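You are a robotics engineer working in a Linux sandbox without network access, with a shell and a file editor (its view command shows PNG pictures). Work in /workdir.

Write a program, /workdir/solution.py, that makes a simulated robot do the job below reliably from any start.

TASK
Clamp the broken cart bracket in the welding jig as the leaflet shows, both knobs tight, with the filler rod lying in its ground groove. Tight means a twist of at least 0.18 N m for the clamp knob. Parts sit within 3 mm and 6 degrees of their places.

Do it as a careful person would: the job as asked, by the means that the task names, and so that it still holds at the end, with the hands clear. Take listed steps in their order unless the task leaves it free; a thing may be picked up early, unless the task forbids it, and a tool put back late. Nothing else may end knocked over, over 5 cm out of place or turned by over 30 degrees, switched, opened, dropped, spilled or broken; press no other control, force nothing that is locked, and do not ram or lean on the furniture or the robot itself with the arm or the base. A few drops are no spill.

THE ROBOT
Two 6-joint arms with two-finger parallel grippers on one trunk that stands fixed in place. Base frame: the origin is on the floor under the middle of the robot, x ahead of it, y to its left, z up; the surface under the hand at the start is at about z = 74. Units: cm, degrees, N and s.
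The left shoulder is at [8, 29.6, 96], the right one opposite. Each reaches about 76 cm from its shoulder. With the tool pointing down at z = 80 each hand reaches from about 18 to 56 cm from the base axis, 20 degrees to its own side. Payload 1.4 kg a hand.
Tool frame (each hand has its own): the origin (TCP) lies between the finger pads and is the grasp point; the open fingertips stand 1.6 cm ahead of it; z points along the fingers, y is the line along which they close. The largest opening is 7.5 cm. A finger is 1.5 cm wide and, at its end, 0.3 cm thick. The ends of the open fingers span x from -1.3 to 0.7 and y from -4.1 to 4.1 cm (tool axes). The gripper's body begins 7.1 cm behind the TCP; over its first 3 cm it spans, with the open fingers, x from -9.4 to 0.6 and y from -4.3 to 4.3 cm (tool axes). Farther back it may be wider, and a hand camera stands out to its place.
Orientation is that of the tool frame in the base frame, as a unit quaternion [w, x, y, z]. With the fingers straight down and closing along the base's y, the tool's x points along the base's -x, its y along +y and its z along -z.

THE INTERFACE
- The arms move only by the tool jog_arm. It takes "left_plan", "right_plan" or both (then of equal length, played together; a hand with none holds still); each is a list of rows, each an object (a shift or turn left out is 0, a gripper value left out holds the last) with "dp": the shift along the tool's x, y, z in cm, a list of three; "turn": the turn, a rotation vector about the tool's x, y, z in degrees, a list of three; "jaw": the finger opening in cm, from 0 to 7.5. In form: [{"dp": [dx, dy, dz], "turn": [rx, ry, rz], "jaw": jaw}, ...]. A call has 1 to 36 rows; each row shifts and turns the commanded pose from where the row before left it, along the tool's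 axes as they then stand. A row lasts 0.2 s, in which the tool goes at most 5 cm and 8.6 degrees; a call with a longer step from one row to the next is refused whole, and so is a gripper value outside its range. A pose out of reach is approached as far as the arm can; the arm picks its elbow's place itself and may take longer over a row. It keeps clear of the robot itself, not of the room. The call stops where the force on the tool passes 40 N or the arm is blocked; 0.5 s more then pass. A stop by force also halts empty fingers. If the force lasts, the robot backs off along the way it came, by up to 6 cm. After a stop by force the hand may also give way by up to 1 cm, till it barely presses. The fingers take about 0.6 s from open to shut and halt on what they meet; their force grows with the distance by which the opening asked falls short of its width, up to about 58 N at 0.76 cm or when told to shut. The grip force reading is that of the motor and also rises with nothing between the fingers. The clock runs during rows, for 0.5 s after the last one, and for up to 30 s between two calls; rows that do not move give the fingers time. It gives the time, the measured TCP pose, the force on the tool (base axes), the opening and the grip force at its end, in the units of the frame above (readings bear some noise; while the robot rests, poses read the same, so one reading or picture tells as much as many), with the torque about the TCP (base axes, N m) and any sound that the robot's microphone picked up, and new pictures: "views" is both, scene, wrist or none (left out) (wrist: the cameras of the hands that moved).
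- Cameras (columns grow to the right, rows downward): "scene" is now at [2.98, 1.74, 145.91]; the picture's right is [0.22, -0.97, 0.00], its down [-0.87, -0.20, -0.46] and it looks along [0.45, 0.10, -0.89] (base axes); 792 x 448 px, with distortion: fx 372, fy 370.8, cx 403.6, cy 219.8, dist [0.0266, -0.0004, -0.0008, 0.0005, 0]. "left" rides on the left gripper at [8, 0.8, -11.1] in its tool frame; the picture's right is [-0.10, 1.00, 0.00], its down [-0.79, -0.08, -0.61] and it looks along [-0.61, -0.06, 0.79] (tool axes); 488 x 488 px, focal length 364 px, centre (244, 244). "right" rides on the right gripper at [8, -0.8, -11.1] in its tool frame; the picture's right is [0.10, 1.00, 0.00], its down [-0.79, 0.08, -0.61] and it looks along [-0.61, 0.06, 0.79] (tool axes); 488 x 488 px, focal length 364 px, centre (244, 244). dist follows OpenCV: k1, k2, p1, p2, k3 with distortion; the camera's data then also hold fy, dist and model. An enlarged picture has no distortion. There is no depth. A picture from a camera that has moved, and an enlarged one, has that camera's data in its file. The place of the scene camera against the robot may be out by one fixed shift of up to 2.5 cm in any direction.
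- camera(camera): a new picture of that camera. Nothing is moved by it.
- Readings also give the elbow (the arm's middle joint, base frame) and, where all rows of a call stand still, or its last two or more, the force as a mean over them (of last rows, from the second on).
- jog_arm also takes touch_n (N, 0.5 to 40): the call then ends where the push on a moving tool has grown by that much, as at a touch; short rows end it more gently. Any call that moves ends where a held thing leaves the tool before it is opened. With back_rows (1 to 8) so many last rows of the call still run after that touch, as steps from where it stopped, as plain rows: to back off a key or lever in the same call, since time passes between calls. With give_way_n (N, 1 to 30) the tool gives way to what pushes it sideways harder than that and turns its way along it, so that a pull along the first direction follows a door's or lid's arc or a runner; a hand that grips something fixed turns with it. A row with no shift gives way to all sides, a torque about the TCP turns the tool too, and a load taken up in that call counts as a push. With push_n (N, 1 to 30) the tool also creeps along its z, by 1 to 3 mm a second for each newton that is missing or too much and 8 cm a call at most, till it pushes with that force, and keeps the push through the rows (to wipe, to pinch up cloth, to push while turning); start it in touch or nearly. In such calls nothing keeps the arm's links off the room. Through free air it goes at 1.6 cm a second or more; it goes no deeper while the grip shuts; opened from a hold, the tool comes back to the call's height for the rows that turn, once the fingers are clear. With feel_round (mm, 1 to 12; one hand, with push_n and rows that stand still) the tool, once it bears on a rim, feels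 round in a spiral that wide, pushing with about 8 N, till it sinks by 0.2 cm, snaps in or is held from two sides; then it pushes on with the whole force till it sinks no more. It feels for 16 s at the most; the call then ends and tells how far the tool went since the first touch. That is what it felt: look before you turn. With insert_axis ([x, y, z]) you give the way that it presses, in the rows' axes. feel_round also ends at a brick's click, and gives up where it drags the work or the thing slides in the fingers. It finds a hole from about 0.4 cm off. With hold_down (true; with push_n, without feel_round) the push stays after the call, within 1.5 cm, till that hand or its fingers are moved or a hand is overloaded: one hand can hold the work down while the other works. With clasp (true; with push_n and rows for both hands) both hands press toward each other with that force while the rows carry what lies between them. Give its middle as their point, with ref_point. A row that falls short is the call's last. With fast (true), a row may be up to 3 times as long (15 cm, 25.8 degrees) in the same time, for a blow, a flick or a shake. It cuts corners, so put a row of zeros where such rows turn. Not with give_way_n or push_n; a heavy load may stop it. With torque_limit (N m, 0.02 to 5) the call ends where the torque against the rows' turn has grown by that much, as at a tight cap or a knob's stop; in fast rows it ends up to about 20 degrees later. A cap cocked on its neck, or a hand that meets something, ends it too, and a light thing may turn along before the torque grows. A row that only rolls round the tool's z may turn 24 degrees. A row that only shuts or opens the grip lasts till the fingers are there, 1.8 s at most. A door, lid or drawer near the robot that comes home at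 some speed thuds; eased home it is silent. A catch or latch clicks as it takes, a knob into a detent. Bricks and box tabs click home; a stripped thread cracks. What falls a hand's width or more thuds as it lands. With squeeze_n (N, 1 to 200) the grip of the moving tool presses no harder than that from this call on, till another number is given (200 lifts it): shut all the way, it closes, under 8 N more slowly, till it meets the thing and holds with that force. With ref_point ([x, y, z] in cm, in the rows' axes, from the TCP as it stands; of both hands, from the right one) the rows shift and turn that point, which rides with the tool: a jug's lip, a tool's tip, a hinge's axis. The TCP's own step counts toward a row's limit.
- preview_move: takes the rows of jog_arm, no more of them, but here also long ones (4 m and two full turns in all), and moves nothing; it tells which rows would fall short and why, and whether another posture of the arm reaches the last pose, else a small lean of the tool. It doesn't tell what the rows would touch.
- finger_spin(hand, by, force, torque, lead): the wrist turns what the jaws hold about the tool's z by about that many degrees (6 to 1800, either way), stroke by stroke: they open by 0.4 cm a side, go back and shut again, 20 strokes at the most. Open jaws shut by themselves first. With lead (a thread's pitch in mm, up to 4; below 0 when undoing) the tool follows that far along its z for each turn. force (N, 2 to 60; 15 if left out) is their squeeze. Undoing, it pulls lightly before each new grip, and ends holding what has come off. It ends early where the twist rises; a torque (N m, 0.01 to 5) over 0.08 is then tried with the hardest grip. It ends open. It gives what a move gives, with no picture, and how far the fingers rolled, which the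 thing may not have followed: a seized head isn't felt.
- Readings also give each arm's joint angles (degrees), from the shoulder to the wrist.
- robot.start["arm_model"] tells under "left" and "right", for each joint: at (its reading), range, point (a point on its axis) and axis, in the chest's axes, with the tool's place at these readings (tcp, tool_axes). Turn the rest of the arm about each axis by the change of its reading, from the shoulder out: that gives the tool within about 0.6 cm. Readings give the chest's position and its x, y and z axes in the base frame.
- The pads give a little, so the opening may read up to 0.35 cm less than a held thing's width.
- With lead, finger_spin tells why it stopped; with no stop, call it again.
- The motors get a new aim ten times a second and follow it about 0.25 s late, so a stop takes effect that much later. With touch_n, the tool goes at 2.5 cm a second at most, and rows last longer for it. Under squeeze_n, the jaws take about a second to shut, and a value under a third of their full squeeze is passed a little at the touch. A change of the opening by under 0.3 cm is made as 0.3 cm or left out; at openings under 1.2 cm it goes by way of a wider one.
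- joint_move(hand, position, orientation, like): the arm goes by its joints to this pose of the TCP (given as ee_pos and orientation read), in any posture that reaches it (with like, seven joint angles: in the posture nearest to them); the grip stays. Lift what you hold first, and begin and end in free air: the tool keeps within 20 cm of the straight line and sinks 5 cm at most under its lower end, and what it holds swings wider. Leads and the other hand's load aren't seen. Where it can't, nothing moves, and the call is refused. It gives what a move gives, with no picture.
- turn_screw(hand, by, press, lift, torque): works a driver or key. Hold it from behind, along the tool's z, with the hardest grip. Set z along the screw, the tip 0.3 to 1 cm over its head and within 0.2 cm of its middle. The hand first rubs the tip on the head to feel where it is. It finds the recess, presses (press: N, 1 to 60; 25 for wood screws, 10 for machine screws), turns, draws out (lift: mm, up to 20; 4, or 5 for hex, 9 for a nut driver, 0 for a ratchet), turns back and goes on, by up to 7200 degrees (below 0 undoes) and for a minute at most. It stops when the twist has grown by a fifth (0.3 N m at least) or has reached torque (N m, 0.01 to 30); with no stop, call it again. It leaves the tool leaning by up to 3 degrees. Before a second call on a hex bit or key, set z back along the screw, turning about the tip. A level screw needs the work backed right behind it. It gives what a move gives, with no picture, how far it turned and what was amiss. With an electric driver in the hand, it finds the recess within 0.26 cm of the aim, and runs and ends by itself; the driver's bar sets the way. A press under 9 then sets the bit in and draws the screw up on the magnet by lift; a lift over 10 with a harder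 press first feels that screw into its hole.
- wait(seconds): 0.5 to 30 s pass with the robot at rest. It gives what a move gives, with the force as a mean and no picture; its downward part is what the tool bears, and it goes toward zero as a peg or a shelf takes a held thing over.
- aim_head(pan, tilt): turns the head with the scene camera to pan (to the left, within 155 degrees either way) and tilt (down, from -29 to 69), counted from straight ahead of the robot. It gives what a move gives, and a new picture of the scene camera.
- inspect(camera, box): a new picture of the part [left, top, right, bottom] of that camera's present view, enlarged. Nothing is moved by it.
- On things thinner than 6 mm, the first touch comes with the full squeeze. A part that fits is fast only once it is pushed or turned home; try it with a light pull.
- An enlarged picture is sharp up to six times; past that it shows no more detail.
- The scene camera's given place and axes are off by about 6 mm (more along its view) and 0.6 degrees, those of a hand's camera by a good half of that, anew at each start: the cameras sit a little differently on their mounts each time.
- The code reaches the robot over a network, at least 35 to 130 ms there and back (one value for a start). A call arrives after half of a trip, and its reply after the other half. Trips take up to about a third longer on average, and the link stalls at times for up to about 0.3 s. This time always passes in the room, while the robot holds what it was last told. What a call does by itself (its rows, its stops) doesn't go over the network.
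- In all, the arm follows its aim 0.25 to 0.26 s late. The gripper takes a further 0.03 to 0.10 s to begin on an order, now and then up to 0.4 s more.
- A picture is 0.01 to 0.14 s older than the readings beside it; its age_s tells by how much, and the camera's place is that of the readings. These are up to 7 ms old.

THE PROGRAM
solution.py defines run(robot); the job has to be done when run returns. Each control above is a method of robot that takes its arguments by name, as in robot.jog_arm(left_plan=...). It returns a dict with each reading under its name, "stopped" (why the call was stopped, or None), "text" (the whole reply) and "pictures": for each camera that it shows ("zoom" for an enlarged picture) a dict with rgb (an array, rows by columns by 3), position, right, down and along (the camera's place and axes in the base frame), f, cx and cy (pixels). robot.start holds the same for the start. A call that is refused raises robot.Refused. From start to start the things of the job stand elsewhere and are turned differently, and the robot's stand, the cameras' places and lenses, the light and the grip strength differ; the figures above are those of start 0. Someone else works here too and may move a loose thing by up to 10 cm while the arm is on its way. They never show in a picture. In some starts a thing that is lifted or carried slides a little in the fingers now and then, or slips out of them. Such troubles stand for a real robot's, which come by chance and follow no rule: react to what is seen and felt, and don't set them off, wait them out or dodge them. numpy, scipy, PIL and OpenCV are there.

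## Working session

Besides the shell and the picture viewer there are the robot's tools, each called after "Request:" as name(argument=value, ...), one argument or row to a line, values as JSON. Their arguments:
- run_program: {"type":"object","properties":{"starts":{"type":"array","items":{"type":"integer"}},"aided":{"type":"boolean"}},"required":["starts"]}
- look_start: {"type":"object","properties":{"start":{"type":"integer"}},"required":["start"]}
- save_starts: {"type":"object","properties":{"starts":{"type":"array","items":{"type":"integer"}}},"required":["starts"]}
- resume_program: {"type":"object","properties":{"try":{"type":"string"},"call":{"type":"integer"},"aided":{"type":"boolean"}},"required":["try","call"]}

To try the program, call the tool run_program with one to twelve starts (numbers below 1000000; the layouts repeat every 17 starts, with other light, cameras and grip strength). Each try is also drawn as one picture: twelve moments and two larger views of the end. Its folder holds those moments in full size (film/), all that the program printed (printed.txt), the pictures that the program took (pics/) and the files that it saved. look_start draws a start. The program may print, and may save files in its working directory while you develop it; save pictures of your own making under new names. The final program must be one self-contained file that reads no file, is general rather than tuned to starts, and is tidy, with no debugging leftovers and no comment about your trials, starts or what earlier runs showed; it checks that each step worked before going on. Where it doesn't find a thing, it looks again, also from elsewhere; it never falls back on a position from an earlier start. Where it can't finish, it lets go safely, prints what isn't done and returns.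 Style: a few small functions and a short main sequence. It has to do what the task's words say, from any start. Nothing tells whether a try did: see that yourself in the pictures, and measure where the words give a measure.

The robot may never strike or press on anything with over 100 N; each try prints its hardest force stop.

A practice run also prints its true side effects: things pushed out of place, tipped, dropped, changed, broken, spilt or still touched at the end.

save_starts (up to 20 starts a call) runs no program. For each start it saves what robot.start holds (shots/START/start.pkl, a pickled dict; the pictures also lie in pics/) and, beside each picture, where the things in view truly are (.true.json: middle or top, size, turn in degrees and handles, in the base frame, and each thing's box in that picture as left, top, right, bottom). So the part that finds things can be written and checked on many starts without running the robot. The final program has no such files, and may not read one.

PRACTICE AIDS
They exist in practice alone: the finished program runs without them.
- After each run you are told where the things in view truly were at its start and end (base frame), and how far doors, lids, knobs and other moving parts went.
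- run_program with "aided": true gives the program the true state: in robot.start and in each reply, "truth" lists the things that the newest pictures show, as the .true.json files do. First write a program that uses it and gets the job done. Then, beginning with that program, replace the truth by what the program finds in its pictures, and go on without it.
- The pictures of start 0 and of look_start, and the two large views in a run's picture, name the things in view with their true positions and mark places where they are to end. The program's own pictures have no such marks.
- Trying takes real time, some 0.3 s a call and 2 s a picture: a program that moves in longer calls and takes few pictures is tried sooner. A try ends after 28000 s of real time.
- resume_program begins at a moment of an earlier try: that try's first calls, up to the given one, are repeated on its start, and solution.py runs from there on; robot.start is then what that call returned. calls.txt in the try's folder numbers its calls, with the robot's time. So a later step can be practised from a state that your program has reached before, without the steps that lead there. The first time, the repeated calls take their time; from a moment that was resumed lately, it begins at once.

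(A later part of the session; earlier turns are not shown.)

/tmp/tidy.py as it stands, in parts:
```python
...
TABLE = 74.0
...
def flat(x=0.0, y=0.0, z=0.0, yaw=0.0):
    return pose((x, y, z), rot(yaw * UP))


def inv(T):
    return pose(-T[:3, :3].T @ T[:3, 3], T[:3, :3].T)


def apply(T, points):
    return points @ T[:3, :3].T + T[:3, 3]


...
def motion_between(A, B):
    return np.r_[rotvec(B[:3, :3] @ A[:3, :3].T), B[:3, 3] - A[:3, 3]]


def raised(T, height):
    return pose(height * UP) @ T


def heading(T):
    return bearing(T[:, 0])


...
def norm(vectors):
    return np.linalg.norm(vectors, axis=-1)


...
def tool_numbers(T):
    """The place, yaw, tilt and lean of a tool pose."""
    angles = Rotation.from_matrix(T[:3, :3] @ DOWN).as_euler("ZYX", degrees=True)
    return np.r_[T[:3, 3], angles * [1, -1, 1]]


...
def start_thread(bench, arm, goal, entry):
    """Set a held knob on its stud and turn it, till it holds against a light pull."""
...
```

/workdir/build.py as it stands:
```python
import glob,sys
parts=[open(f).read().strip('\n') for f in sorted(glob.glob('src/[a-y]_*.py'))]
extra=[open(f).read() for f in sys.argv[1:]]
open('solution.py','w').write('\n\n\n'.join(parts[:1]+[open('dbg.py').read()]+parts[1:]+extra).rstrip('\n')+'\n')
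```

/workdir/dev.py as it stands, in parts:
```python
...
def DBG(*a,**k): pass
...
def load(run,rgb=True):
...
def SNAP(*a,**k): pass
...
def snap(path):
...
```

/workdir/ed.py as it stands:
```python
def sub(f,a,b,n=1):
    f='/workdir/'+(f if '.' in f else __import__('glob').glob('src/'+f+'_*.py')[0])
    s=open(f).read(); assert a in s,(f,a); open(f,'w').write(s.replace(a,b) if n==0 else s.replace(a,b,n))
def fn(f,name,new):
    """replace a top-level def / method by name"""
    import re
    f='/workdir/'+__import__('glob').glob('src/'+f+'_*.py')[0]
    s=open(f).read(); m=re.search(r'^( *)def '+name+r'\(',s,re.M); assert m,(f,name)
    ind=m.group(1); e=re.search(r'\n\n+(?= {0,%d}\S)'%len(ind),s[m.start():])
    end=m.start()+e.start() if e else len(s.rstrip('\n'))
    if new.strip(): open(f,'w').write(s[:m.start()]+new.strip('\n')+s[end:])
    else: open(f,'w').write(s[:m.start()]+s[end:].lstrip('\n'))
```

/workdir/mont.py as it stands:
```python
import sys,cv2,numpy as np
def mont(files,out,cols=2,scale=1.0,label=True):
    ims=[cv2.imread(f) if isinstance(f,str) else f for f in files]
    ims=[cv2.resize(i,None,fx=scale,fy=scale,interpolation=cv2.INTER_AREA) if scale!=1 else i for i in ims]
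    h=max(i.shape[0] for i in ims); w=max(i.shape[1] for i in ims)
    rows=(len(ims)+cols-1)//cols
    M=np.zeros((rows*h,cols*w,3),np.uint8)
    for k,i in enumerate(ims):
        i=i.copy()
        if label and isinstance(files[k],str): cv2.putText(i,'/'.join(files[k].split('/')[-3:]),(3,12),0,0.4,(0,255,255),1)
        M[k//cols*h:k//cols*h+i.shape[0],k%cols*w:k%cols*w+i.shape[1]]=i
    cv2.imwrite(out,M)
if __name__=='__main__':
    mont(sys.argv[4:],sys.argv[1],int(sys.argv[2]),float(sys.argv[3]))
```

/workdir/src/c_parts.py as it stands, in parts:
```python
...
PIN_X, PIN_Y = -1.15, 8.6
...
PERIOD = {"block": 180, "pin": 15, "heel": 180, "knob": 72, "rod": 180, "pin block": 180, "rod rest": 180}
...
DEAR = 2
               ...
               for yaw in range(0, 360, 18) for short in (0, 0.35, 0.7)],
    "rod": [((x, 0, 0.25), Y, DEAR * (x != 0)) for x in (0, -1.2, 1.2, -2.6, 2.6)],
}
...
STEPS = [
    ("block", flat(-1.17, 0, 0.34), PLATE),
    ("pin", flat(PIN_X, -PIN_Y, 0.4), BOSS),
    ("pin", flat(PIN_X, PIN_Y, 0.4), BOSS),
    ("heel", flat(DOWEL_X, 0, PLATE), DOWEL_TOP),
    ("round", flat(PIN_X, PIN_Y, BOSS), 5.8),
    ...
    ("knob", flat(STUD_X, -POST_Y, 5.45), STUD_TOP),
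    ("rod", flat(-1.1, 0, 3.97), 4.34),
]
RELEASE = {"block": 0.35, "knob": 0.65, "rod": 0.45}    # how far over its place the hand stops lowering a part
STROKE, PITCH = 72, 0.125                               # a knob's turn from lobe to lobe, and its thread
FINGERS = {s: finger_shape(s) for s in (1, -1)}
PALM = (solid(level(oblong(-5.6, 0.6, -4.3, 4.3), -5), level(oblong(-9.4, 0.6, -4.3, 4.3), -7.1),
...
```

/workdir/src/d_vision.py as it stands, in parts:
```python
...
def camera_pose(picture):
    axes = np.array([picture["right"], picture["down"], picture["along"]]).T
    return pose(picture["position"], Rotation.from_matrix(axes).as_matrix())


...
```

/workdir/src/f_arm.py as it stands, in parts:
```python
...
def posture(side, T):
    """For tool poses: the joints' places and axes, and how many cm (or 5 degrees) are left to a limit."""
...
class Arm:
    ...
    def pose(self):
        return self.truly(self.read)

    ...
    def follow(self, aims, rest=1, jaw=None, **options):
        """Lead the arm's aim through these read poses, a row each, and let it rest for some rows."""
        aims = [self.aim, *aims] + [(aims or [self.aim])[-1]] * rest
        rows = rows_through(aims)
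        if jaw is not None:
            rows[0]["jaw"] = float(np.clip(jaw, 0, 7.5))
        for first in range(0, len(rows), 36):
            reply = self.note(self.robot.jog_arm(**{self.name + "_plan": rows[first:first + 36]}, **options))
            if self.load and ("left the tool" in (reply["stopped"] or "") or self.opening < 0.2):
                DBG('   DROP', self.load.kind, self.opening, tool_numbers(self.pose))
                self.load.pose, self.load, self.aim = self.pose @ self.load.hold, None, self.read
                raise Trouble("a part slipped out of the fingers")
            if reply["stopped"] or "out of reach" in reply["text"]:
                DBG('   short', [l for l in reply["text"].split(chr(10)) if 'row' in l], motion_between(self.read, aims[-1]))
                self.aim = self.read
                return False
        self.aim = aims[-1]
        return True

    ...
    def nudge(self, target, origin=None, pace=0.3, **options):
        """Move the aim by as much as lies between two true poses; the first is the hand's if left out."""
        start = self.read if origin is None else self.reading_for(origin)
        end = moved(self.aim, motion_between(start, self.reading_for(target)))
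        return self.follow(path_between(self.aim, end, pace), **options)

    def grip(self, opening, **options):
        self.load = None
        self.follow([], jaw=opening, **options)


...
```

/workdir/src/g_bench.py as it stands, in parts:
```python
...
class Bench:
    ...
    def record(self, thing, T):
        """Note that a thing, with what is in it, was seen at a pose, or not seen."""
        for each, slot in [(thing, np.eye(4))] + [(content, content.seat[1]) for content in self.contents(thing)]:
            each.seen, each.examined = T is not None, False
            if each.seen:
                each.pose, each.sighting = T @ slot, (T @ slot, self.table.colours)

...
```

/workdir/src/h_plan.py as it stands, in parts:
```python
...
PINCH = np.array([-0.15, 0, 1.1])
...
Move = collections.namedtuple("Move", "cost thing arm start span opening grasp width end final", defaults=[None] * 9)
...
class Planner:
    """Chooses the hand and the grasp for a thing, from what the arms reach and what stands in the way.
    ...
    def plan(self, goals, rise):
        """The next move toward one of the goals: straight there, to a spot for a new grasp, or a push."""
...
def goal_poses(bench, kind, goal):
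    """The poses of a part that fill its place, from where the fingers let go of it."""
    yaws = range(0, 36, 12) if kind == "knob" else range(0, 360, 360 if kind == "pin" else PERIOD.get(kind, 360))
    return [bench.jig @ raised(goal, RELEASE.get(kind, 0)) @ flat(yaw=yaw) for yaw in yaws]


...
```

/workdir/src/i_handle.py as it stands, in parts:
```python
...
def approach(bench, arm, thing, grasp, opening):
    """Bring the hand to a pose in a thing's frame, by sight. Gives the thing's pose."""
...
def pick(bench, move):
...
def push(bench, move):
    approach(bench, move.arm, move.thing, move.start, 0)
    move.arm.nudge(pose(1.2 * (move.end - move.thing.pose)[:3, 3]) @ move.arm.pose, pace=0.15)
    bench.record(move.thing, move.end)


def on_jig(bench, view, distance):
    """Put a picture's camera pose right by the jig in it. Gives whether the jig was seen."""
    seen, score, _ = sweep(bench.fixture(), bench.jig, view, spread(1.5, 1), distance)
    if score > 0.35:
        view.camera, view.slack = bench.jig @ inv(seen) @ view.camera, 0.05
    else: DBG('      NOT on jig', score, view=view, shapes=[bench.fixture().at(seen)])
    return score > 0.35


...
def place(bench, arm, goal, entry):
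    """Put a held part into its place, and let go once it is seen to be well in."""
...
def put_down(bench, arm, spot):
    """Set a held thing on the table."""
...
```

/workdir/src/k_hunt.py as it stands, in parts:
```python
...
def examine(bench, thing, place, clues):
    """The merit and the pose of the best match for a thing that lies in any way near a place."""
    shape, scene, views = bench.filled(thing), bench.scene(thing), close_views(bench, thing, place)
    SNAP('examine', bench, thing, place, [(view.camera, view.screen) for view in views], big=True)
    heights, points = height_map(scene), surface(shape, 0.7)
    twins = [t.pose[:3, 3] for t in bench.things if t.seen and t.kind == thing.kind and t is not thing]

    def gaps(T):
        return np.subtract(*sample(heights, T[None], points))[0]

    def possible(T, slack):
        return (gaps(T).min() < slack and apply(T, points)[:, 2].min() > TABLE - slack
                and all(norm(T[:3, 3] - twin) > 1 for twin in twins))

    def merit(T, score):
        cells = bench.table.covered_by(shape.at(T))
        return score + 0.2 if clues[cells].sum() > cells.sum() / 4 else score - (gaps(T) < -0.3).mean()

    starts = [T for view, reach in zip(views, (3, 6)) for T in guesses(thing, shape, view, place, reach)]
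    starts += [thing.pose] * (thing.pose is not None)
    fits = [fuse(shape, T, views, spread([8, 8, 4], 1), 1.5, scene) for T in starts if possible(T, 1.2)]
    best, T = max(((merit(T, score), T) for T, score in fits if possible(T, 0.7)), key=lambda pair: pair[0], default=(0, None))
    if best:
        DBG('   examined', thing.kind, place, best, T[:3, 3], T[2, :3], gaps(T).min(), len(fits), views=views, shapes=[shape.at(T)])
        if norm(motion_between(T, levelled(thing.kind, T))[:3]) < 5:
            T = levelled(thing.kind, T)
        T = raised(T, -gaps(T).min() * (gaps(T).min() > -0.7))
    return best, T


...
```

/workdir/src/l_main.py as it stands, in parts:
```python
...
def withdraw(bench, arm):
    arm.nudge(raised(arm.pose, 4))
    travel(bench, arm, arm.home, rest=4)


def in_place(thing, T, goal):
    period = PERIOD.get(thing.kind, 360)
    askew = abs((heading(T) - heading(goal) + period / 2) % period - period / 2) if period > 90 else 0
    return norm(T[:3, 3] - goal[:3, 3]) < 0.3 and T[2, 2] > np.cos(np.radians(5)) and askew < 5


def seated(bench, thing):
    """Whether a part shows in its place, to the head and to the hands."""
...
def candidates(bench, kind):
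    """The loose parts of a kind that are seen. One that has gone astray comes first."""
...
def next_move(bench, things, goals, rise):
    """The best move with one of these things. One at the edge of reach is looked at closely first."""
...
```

View /workdir/v/a.jpg

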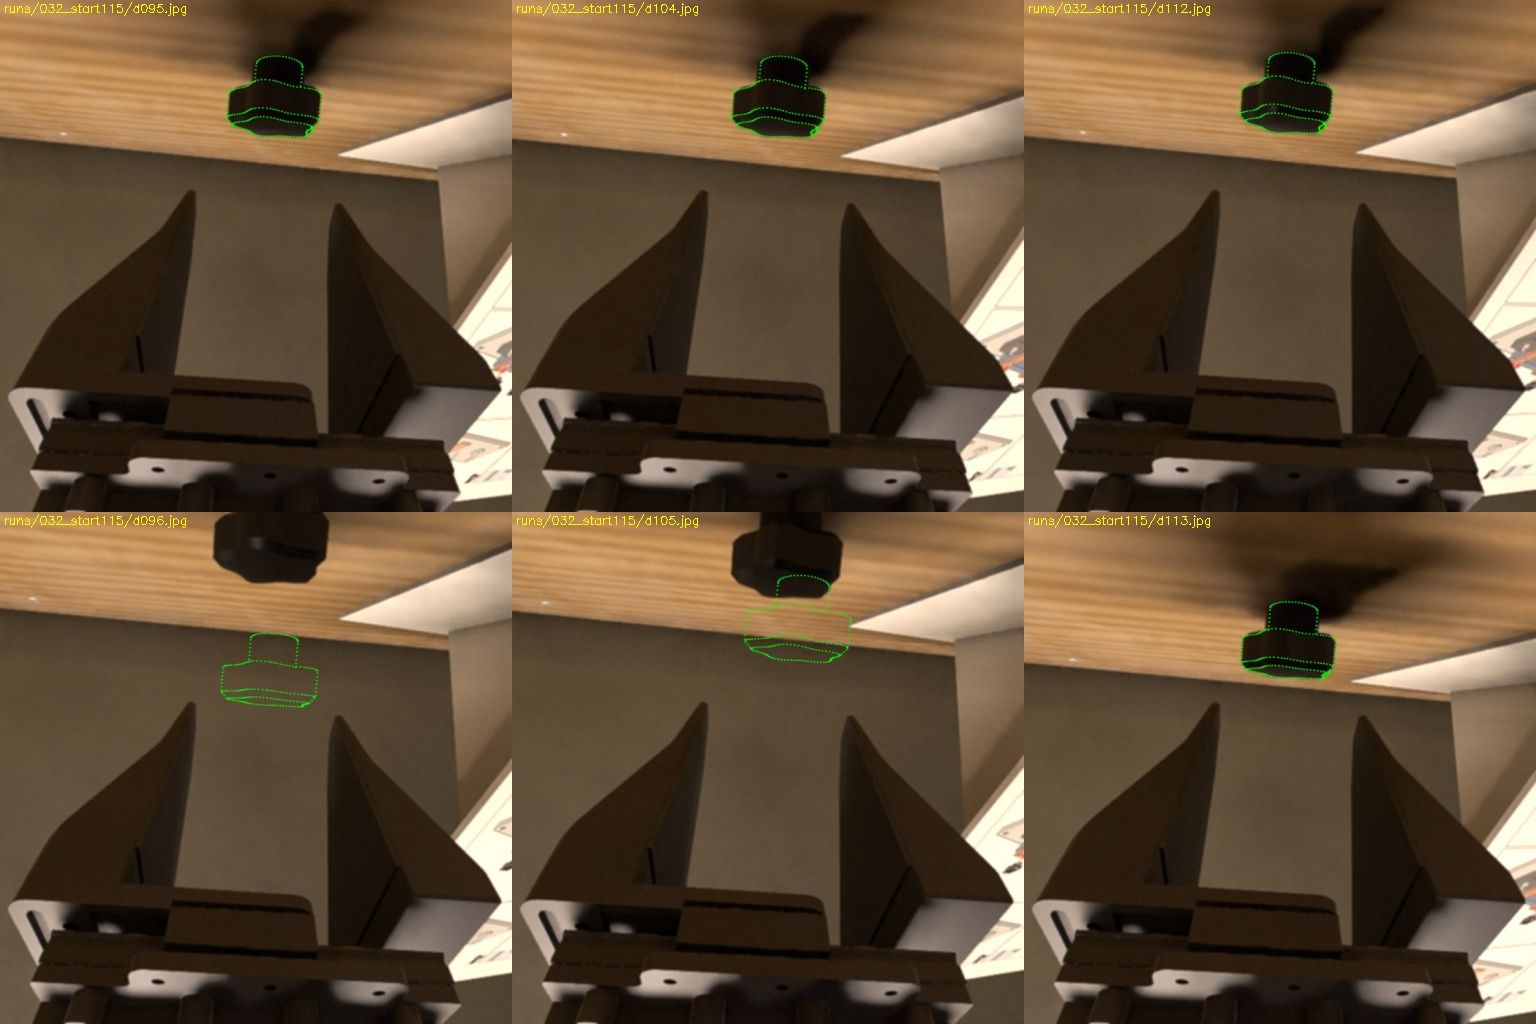

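```bash
cd /workdir; python3 - <<'E'
from dev import *
L=load('032_start115',False)
def rd(r):
    w,x,y,z=r['right_orientation']; return pose(r['right_ee_pos'],Rotation.from_quat([x,y,z,w]).as_matrix())
for n in (581,583,627,629,670,672):
    T=rd(L[n][2]); p=L[n+1][2]['pictures']['right']; print(n,L[n+1][0],(inv(T)@camera_pose(p))[:3,3],p.get('age_s'),[k for k in L[n+1][2] if k!='pictures'][:3])
print(L[583][2]['text']); print(L[583][1]); print(L[585][2]['text'][:600]); print(L[585][0],L[585][1])
E
```

```text
581 camera [  8.06  -0.81 -10.99] 0.134 ['stopped', 'text', 'taken']
583 camera [  8.08  -0.79 -10.99] 0.109 ['stopped', 'text', 'taken']
627 camera [  8.04  -0.81 -10.97] 0.111 ['stopped', 'text', 'taken']
629 camera [  8.13  -0.81 -10.94] 0.139 ['stopped', 'text', 'taken']
670 camera [  8.1   -0.8  -10.95] 0.123 ['stopped', 'text', 'taken']
672 camera [  8.08  -0.79 -10.99] 0.135 ['stopped', 'text', 'taken']
clock: 845.4
left_ee_pos: [23.15, 32.47, 106.61]
left_orientation: [0.307, 0.225, 0.922, -0.072]
left_wrist_force: [0.4, -1.0, -0.6]
left_moment: [0.02, -0.02, 0.02]
left_width: 7.45
left_grasp_force: 0.0
left_joint angles: [-25.1, -34.5, 0.0, 111.1, 78.7, 61.8, -46.3]
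left_elbow: [-5.7, 24.49, 117.7]
right_ee_pos: [75.75, -21.96, 76.84]
right_orientation: [0.452, -0.059, 0.89, 0.01]
right_wrist_force: [3.0, 0.3, -1.2]
right_moment: [0.01, 0.01, -0.04]
right_width: 5.21
right_grasp_force: 0.1
right_joint angles: [7.0, 87.2, 0.0, 22.7, 16.3, 91.6, -1.4]
right_elbow: [34.21, -26.52, 97.31]
right joints allow a turn about the tool's z of: [120.0, -110.0]
chest position: [-0.0, 0.0, 96.0]
chest axes: [[1.0, 0.0, 0.0], [0.0, 1.0, 0.0], [0.0, 0.0, 1.0]]
head pan, tilt: [0.1, 58.0]
{'right_plan': [{'dp': [0.3341385345137695, 0.005887377326814658, 0.5109263609450654], 'turn': [-0.4906408152895633, -0.056176041495640434, -0.17212025426790475]}, {'dp': [0.4845042260807588, 0.0036456485139524375, 0.7393449621186896], 'turn': [-0.7106269657133144, -0.08003603036421907, -0.2492967619108308]}, {'dp': [0.3353393424215767, -0.0023550389203848, 0.5101675675533635], 'turn': [-0.4909597738412516, -0.05437982002280318, -0.17223163822727447]}, {'dp': [0.0, 0.0, 0.0], 'turn': [0.0, 0.0, 0.0]}]}
clock: 846.6
left_ee_pos: [23.15, 32.47, 106.61]
left_orientation: [0.307, 0.225, 0.922, -0.072]
left_wrist_force: [0.4, 0.5, 0.6]
left_mean force: [-0.2, 0.25, 0.25]
left_moment: [-0.01, -0.03, 0.0]
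left_width: 7.45
left_grasp_force: 0.1
left_joint angles: [-25.1, -34.5, 0.0, 111.1, 78.7, 61.8, -46.3]
left_elbow: [-5.7, 24.49, 117.7]
right_ee_pos: [76.05, -21.94, 77.42]
right_orientation: [0.459, -0.061, 0.886, 0.011]
right_wrist_force: [2.9, 0.2, -0.9]
right_mean force: [2.26, 0.56, -1.08]
right_moment: [-0.01, 0.03, 0.02]
right_width: 6.19
right_grasp_force: 0.0
right_joint angles: [7.0, 87
jog_arm {'right_plan': [{'dp': [0.0, 0.0, 0.0], 'turn': [0.0, 0.0, 0.0], 'jaw': 6.21}]}
```

```bash
cd /workdir; python3 - <<'E'
from ed import *
sub('c','("rod", flat(-1.1, 0, 3.97), 4.34)','("rod", flat(PIN_X, 0, 4), 4.34)')
sub('c','''RELEASE = {"block": 0.35, "knob": 0.65, "rod": 0.45}    # how far over its place the hand stops lowering a part
STROKE, PITCH = 72, 0.125                               # a knob's turn from lobe to lobe, and its thread
''','''# How far from its place the hand stops lowering a part.
RELEASE = {"block": (0, 0, 0.35), "knob": (0, 0, 0.65), "rod": (0.05, 0, 0.42)}
STROKE, PITCH = 72, 0.125    # a knob's turn from lobe to lobe, and its thread
''')
sub('c','for x in (0, -1.2, 1.2, -2.6, 2.6)],','for x in (0, -1.2, 1.2, -2.6, 2.6, -3.1, 3.1)],')
sub('h','bench.jig @ raised(goal, RELEASE.get(kind, 0)) @ flat(yaw=yaw)','bench.jig @ pose(RELEASE.get(kind, 0)) @ goal @ flat(yaw=yaw)')
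sub('f','''        """Lead the arm's aim through these read poses, a row each, and let it rest for some rows."""
''','''        """Lead the arm's aim through these read poses, a row each, and let it rest: longer where it is stretched."""
        rest += 10 * (len(aims) > 0 and posture(self.side, aims[-1])[2] < 1.2)
''')
sub('k','''        T = raised(T, -gaps(T).min() * (gaps(T).min() > -0.7))
''','''        T = raised(T, max(-gaps(T).min() * (gaps(T).min() > -0.2), TABLE - apply(T, points)[:, 2].min()))
''')
sub('i','''def on_jig(bench''','''def slide(bench, move, goal):
    """Take the rod by an end, and draw it along its groove."""
    arm = move.arm
    approach(bench, arm, move.thing, move.start, move.opening)
    arm.grip(0)
    target = pose((goal - move.thing.pose)[:3, 3] * (1, 1, 0)) @ arm.pose
    for _ in range(2):
        arm.nudge(target, pace=0.1)
        DBG('   slide', arm.opening, motion_between(target, arm.pose), arm.force)
    arm.grip(move.opening)
    bench.record(move.thing, goal)


def on_jig(bench''')
fn('l','in_place','''
def in_place(thing, T, goal):
    period, limit = PERIOD.get(thing.kind, 360), 0.22 if thing.kind == "rod" else 0.3
    askew = abs((heading(T) - heading(goal) + period / 2) % period - period / 2) if period > 90 else 0
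    return norm(T[:3, 3] - goal[:3, 3]) < limit and T[2, 2] > np.cos(np.radians(5)) and askew < 5
''')
fn('l','advance','''
def carry(bench, move, goal, entry):
    """Pick a part up, and set it down for a new grasp or put it in. Gives whether it is in its place."""
    arm, thing = move.arm, move.thing
    thing.failed.append((arm, move.grasp))
    pick(bench, move)
    if not move.final:
        put_down(bench, arm, move.end)
    elif thing.kind == "knob":
        start_thread(bench, arm, move.end, entry)
        thing.pose = move.end
        return True
    else:
        place(bench, arm, move.end, entry)
        thing.pose = goal
    thing.failed.pop()
    withdraw(bench, arm)
    return move.final and seated(bench, thing)


def advance(bench, kind, goal, entry):
    """Make the best next move for a step of the leaflet. Gives the move once the part is in its place."""
    things, goals = candidates(bench, kind), goal_poses(bench, kind, goal)
    SNAP('plan', bench, kind, goal, entry, big=True)
    goal, entry = bench.jig @ goal, TABLE + entry - goals[0][2, 3]
    if kind != "knob" and in_place(things[0], things[0].pose, goal):
        return Move(0, things[0])
    move = next_move(bench, things, goals, entry + 1.5)
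    if move.grasp is None:
        DBG('STEP push', move.arm.name, move.cost, tool_numbers(move.thing.pose @ move.start), move.end[:3, 3] - move.thing.pose[:3, 3])
        push(bench, move)
    elif kind == "rod" and (abs(apply(inv(goal), move.thing.pose[:3, 3])) < (1.2, 0.2, 0.2)).all():
        DBG('STEP slide', move.arm.name, move.cost, tool_numbers(move.thing.pose @ move.start), goal[:3, 3] - move.thing.pose[:3, 3], move.opening)
        slide(bench, move, goal)
    else:
        DBG('STEP', kind, move.arm.name, move.cost, tool_numbers(move.thing.pose @ move.start), tool_numbers(move.end @ move.grasp), 'twist', norm(motion_between(move.start, move.grasp)[:3]), move.grasp[:3, 3], move.opening)
        return move if carry(bench, move, goal, entry) else None
    withdraw(bench, move.arm)
    return None
''')
E
cat > x9.py <<'E'
_carry_out = carry_out
def carry_out(bench, kind, goal, entry):
    rng = np.random.default_rng(int(abs(bench.jig[:2, 3]).sum() * 1e5))
    RELEASE['rod'] = (rng.choice([-1, 1]) * rng.uniform(0.3, 0.8), 0, 0.42)
    _carry_out(bench, kind, goal, entry)
E
cat > t35.py <<'E'
from t8 import *
f=sorted(glob.glob('runs/032_start115/snap_*plan*'))[-5]; print(f)
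b,kind,goal,entry=snap(f); t=[t for t in b.things if t.kind=='rod'][0]
goal=STEPS[-1][1]; goals=goal_poses(b,kind,goal)
for e in (-1.1,-0.7,-0.4,-0.25,0.25,0.4,0.7,1.1):
    t.pose=b.jig@pose((e,0,0.03))@goal
    m=Planner(b,t).plan(goals,entry+1.5+TABLE-goals[0][2,3])
    print(e,m.cost,m.arm and (m.arm.name,tool_numbers(inv(b.jig@goal)@t.pose@m.start),apply(m.start,PINCH),m.opening,m.final))
E
python3 t35.py
```

```text
runs/032_start115/snap_0843_plan.pkl
-1.1 4.324893876953858 ('left', array([-4.8,  0. ,  1.8,  0. , 25. , -0. ]), array([-3.1 , -0.  ,  0.84]), np.float64(2.3000000000000003), False)
-0.7 4.332000595958913 ('left', array([-4.4,  0. ,  1.8,  0. , 25. , -0. ]), array([-3.1 , -0.  ,  0.84]), np.float64(2.3000000000000003), False)
-0.4 4.338424125067768 ('left', array([-4.1,  0. ,  1.8,  0. , 25. , -0. ]), array([-3.1 , -0.  ,  0.84]), np.float64(2.3000000000000003), False)
-0.25 4.342045555877378 ('left', array([-3.95,  0.  ,  1.8 ,  0.  , 25.  , -0.  ]), array([-3.1 , -0.  ,  0.84]), np.float64(2.3000000000000003), False)
0.25 4.356467603907014 ('left', array([-3.45,  0.  ,  1.8 ,  0.  , 25.  , -0.  ]), array([-3.1 , -0.  ,  0.84]), np.float64(2.3000000000000003), False)
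0.4 4.361610790018853 ('left', array([-3.3,  0. ,  1.8,  0. , 25. , -0. ]), array([-3.1 , -0.  ,  0.84]), np.float64(2.3000000000000003), False)
0.7 4.373241529954019 ('left', array([-3. ,  0. ,  1.8,  0. , 25. , -0. ]), array([-3.1 , -0.  ,  0.84]), np.float64(2.3000000000000003), False)
1.1 4.3920168943594975 ('left', array([-2.6,  0. ,  1.8,  0. , 25. , -0. ]), array([-3.1 , -0.  ,  0.84]), np.float64(2.3000000000000003), False)
```

```bash
cd /workdir; python3 - <<'E'
from ed import *
sub('c','((x, 0, 0.25), Y, DEAR * (x != 0)) for','((x, 0, 0.25), Y, DEAR * (x != 0) + abs(x) / 5) for')
E
python3 t35.py | cut -c1-130; python3 build.py x9.py; rm -rf old/src_run033; cp -r src old/src_run033
```

```text
runs/032_start115/snap_0843_plan.pkl
-1.1 4.6175732916428185 ('left', array([-2.9,  0. ,  1.8,  0. , 25. , -0. ]), array([-1.2 , -0.  ,  0.84]), np.float64(2.300000000
-0.7 4.637400479607943 ('left', array([-2.5,  0. ,  1.8,  0. , 25. , -0. ]), array([-1.2 , -0.  ,  0.84]), np.float64(2.3000000000
-0.4 4.871728641813576 ('left', array([-3.6,  0. ,  1.8,  0. , 25. , -0. ]), array([-2.6 , -0.  ,  0.84]), np.float64(2.3000000000
-0.25 4.876470866008729 ('left', array([-3.45,  0.  ,  1.8 ,  0.  , 25.  , -0.  ]), array([-2.6 , -0.  ,  0.84]), np.float64(2.300
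0.25 4.895374261501381 ('left', array([-2.95,  0.  ,  1.8 ,  0.  , 25.  , -0.  ]), array([-2.6 , -0.  ,  0.84]), np.float64(2.3000
0.4 4.902121563886743 ('left', array([-2.8,  0. ,  1.8,  0. , 25. , -0. ]), array([-2.6 , -0.  ,  0.84]), np.float64(2.30000000000
0.7 4.91738962661795 ('left', array([-2.5,  0. ,  1.8,  0. , 25. , -0. ]), array([-2.6 , -0.  ,  0.84]), np.float64(2.300000000000
1.1 5.012016894359498 ('left', array([-2.6,  0. ,  1.8,  0. , 25. , -0. ]), array([-3.1 , -0.  ,  0.84]), np.float64(2.30000000000
```

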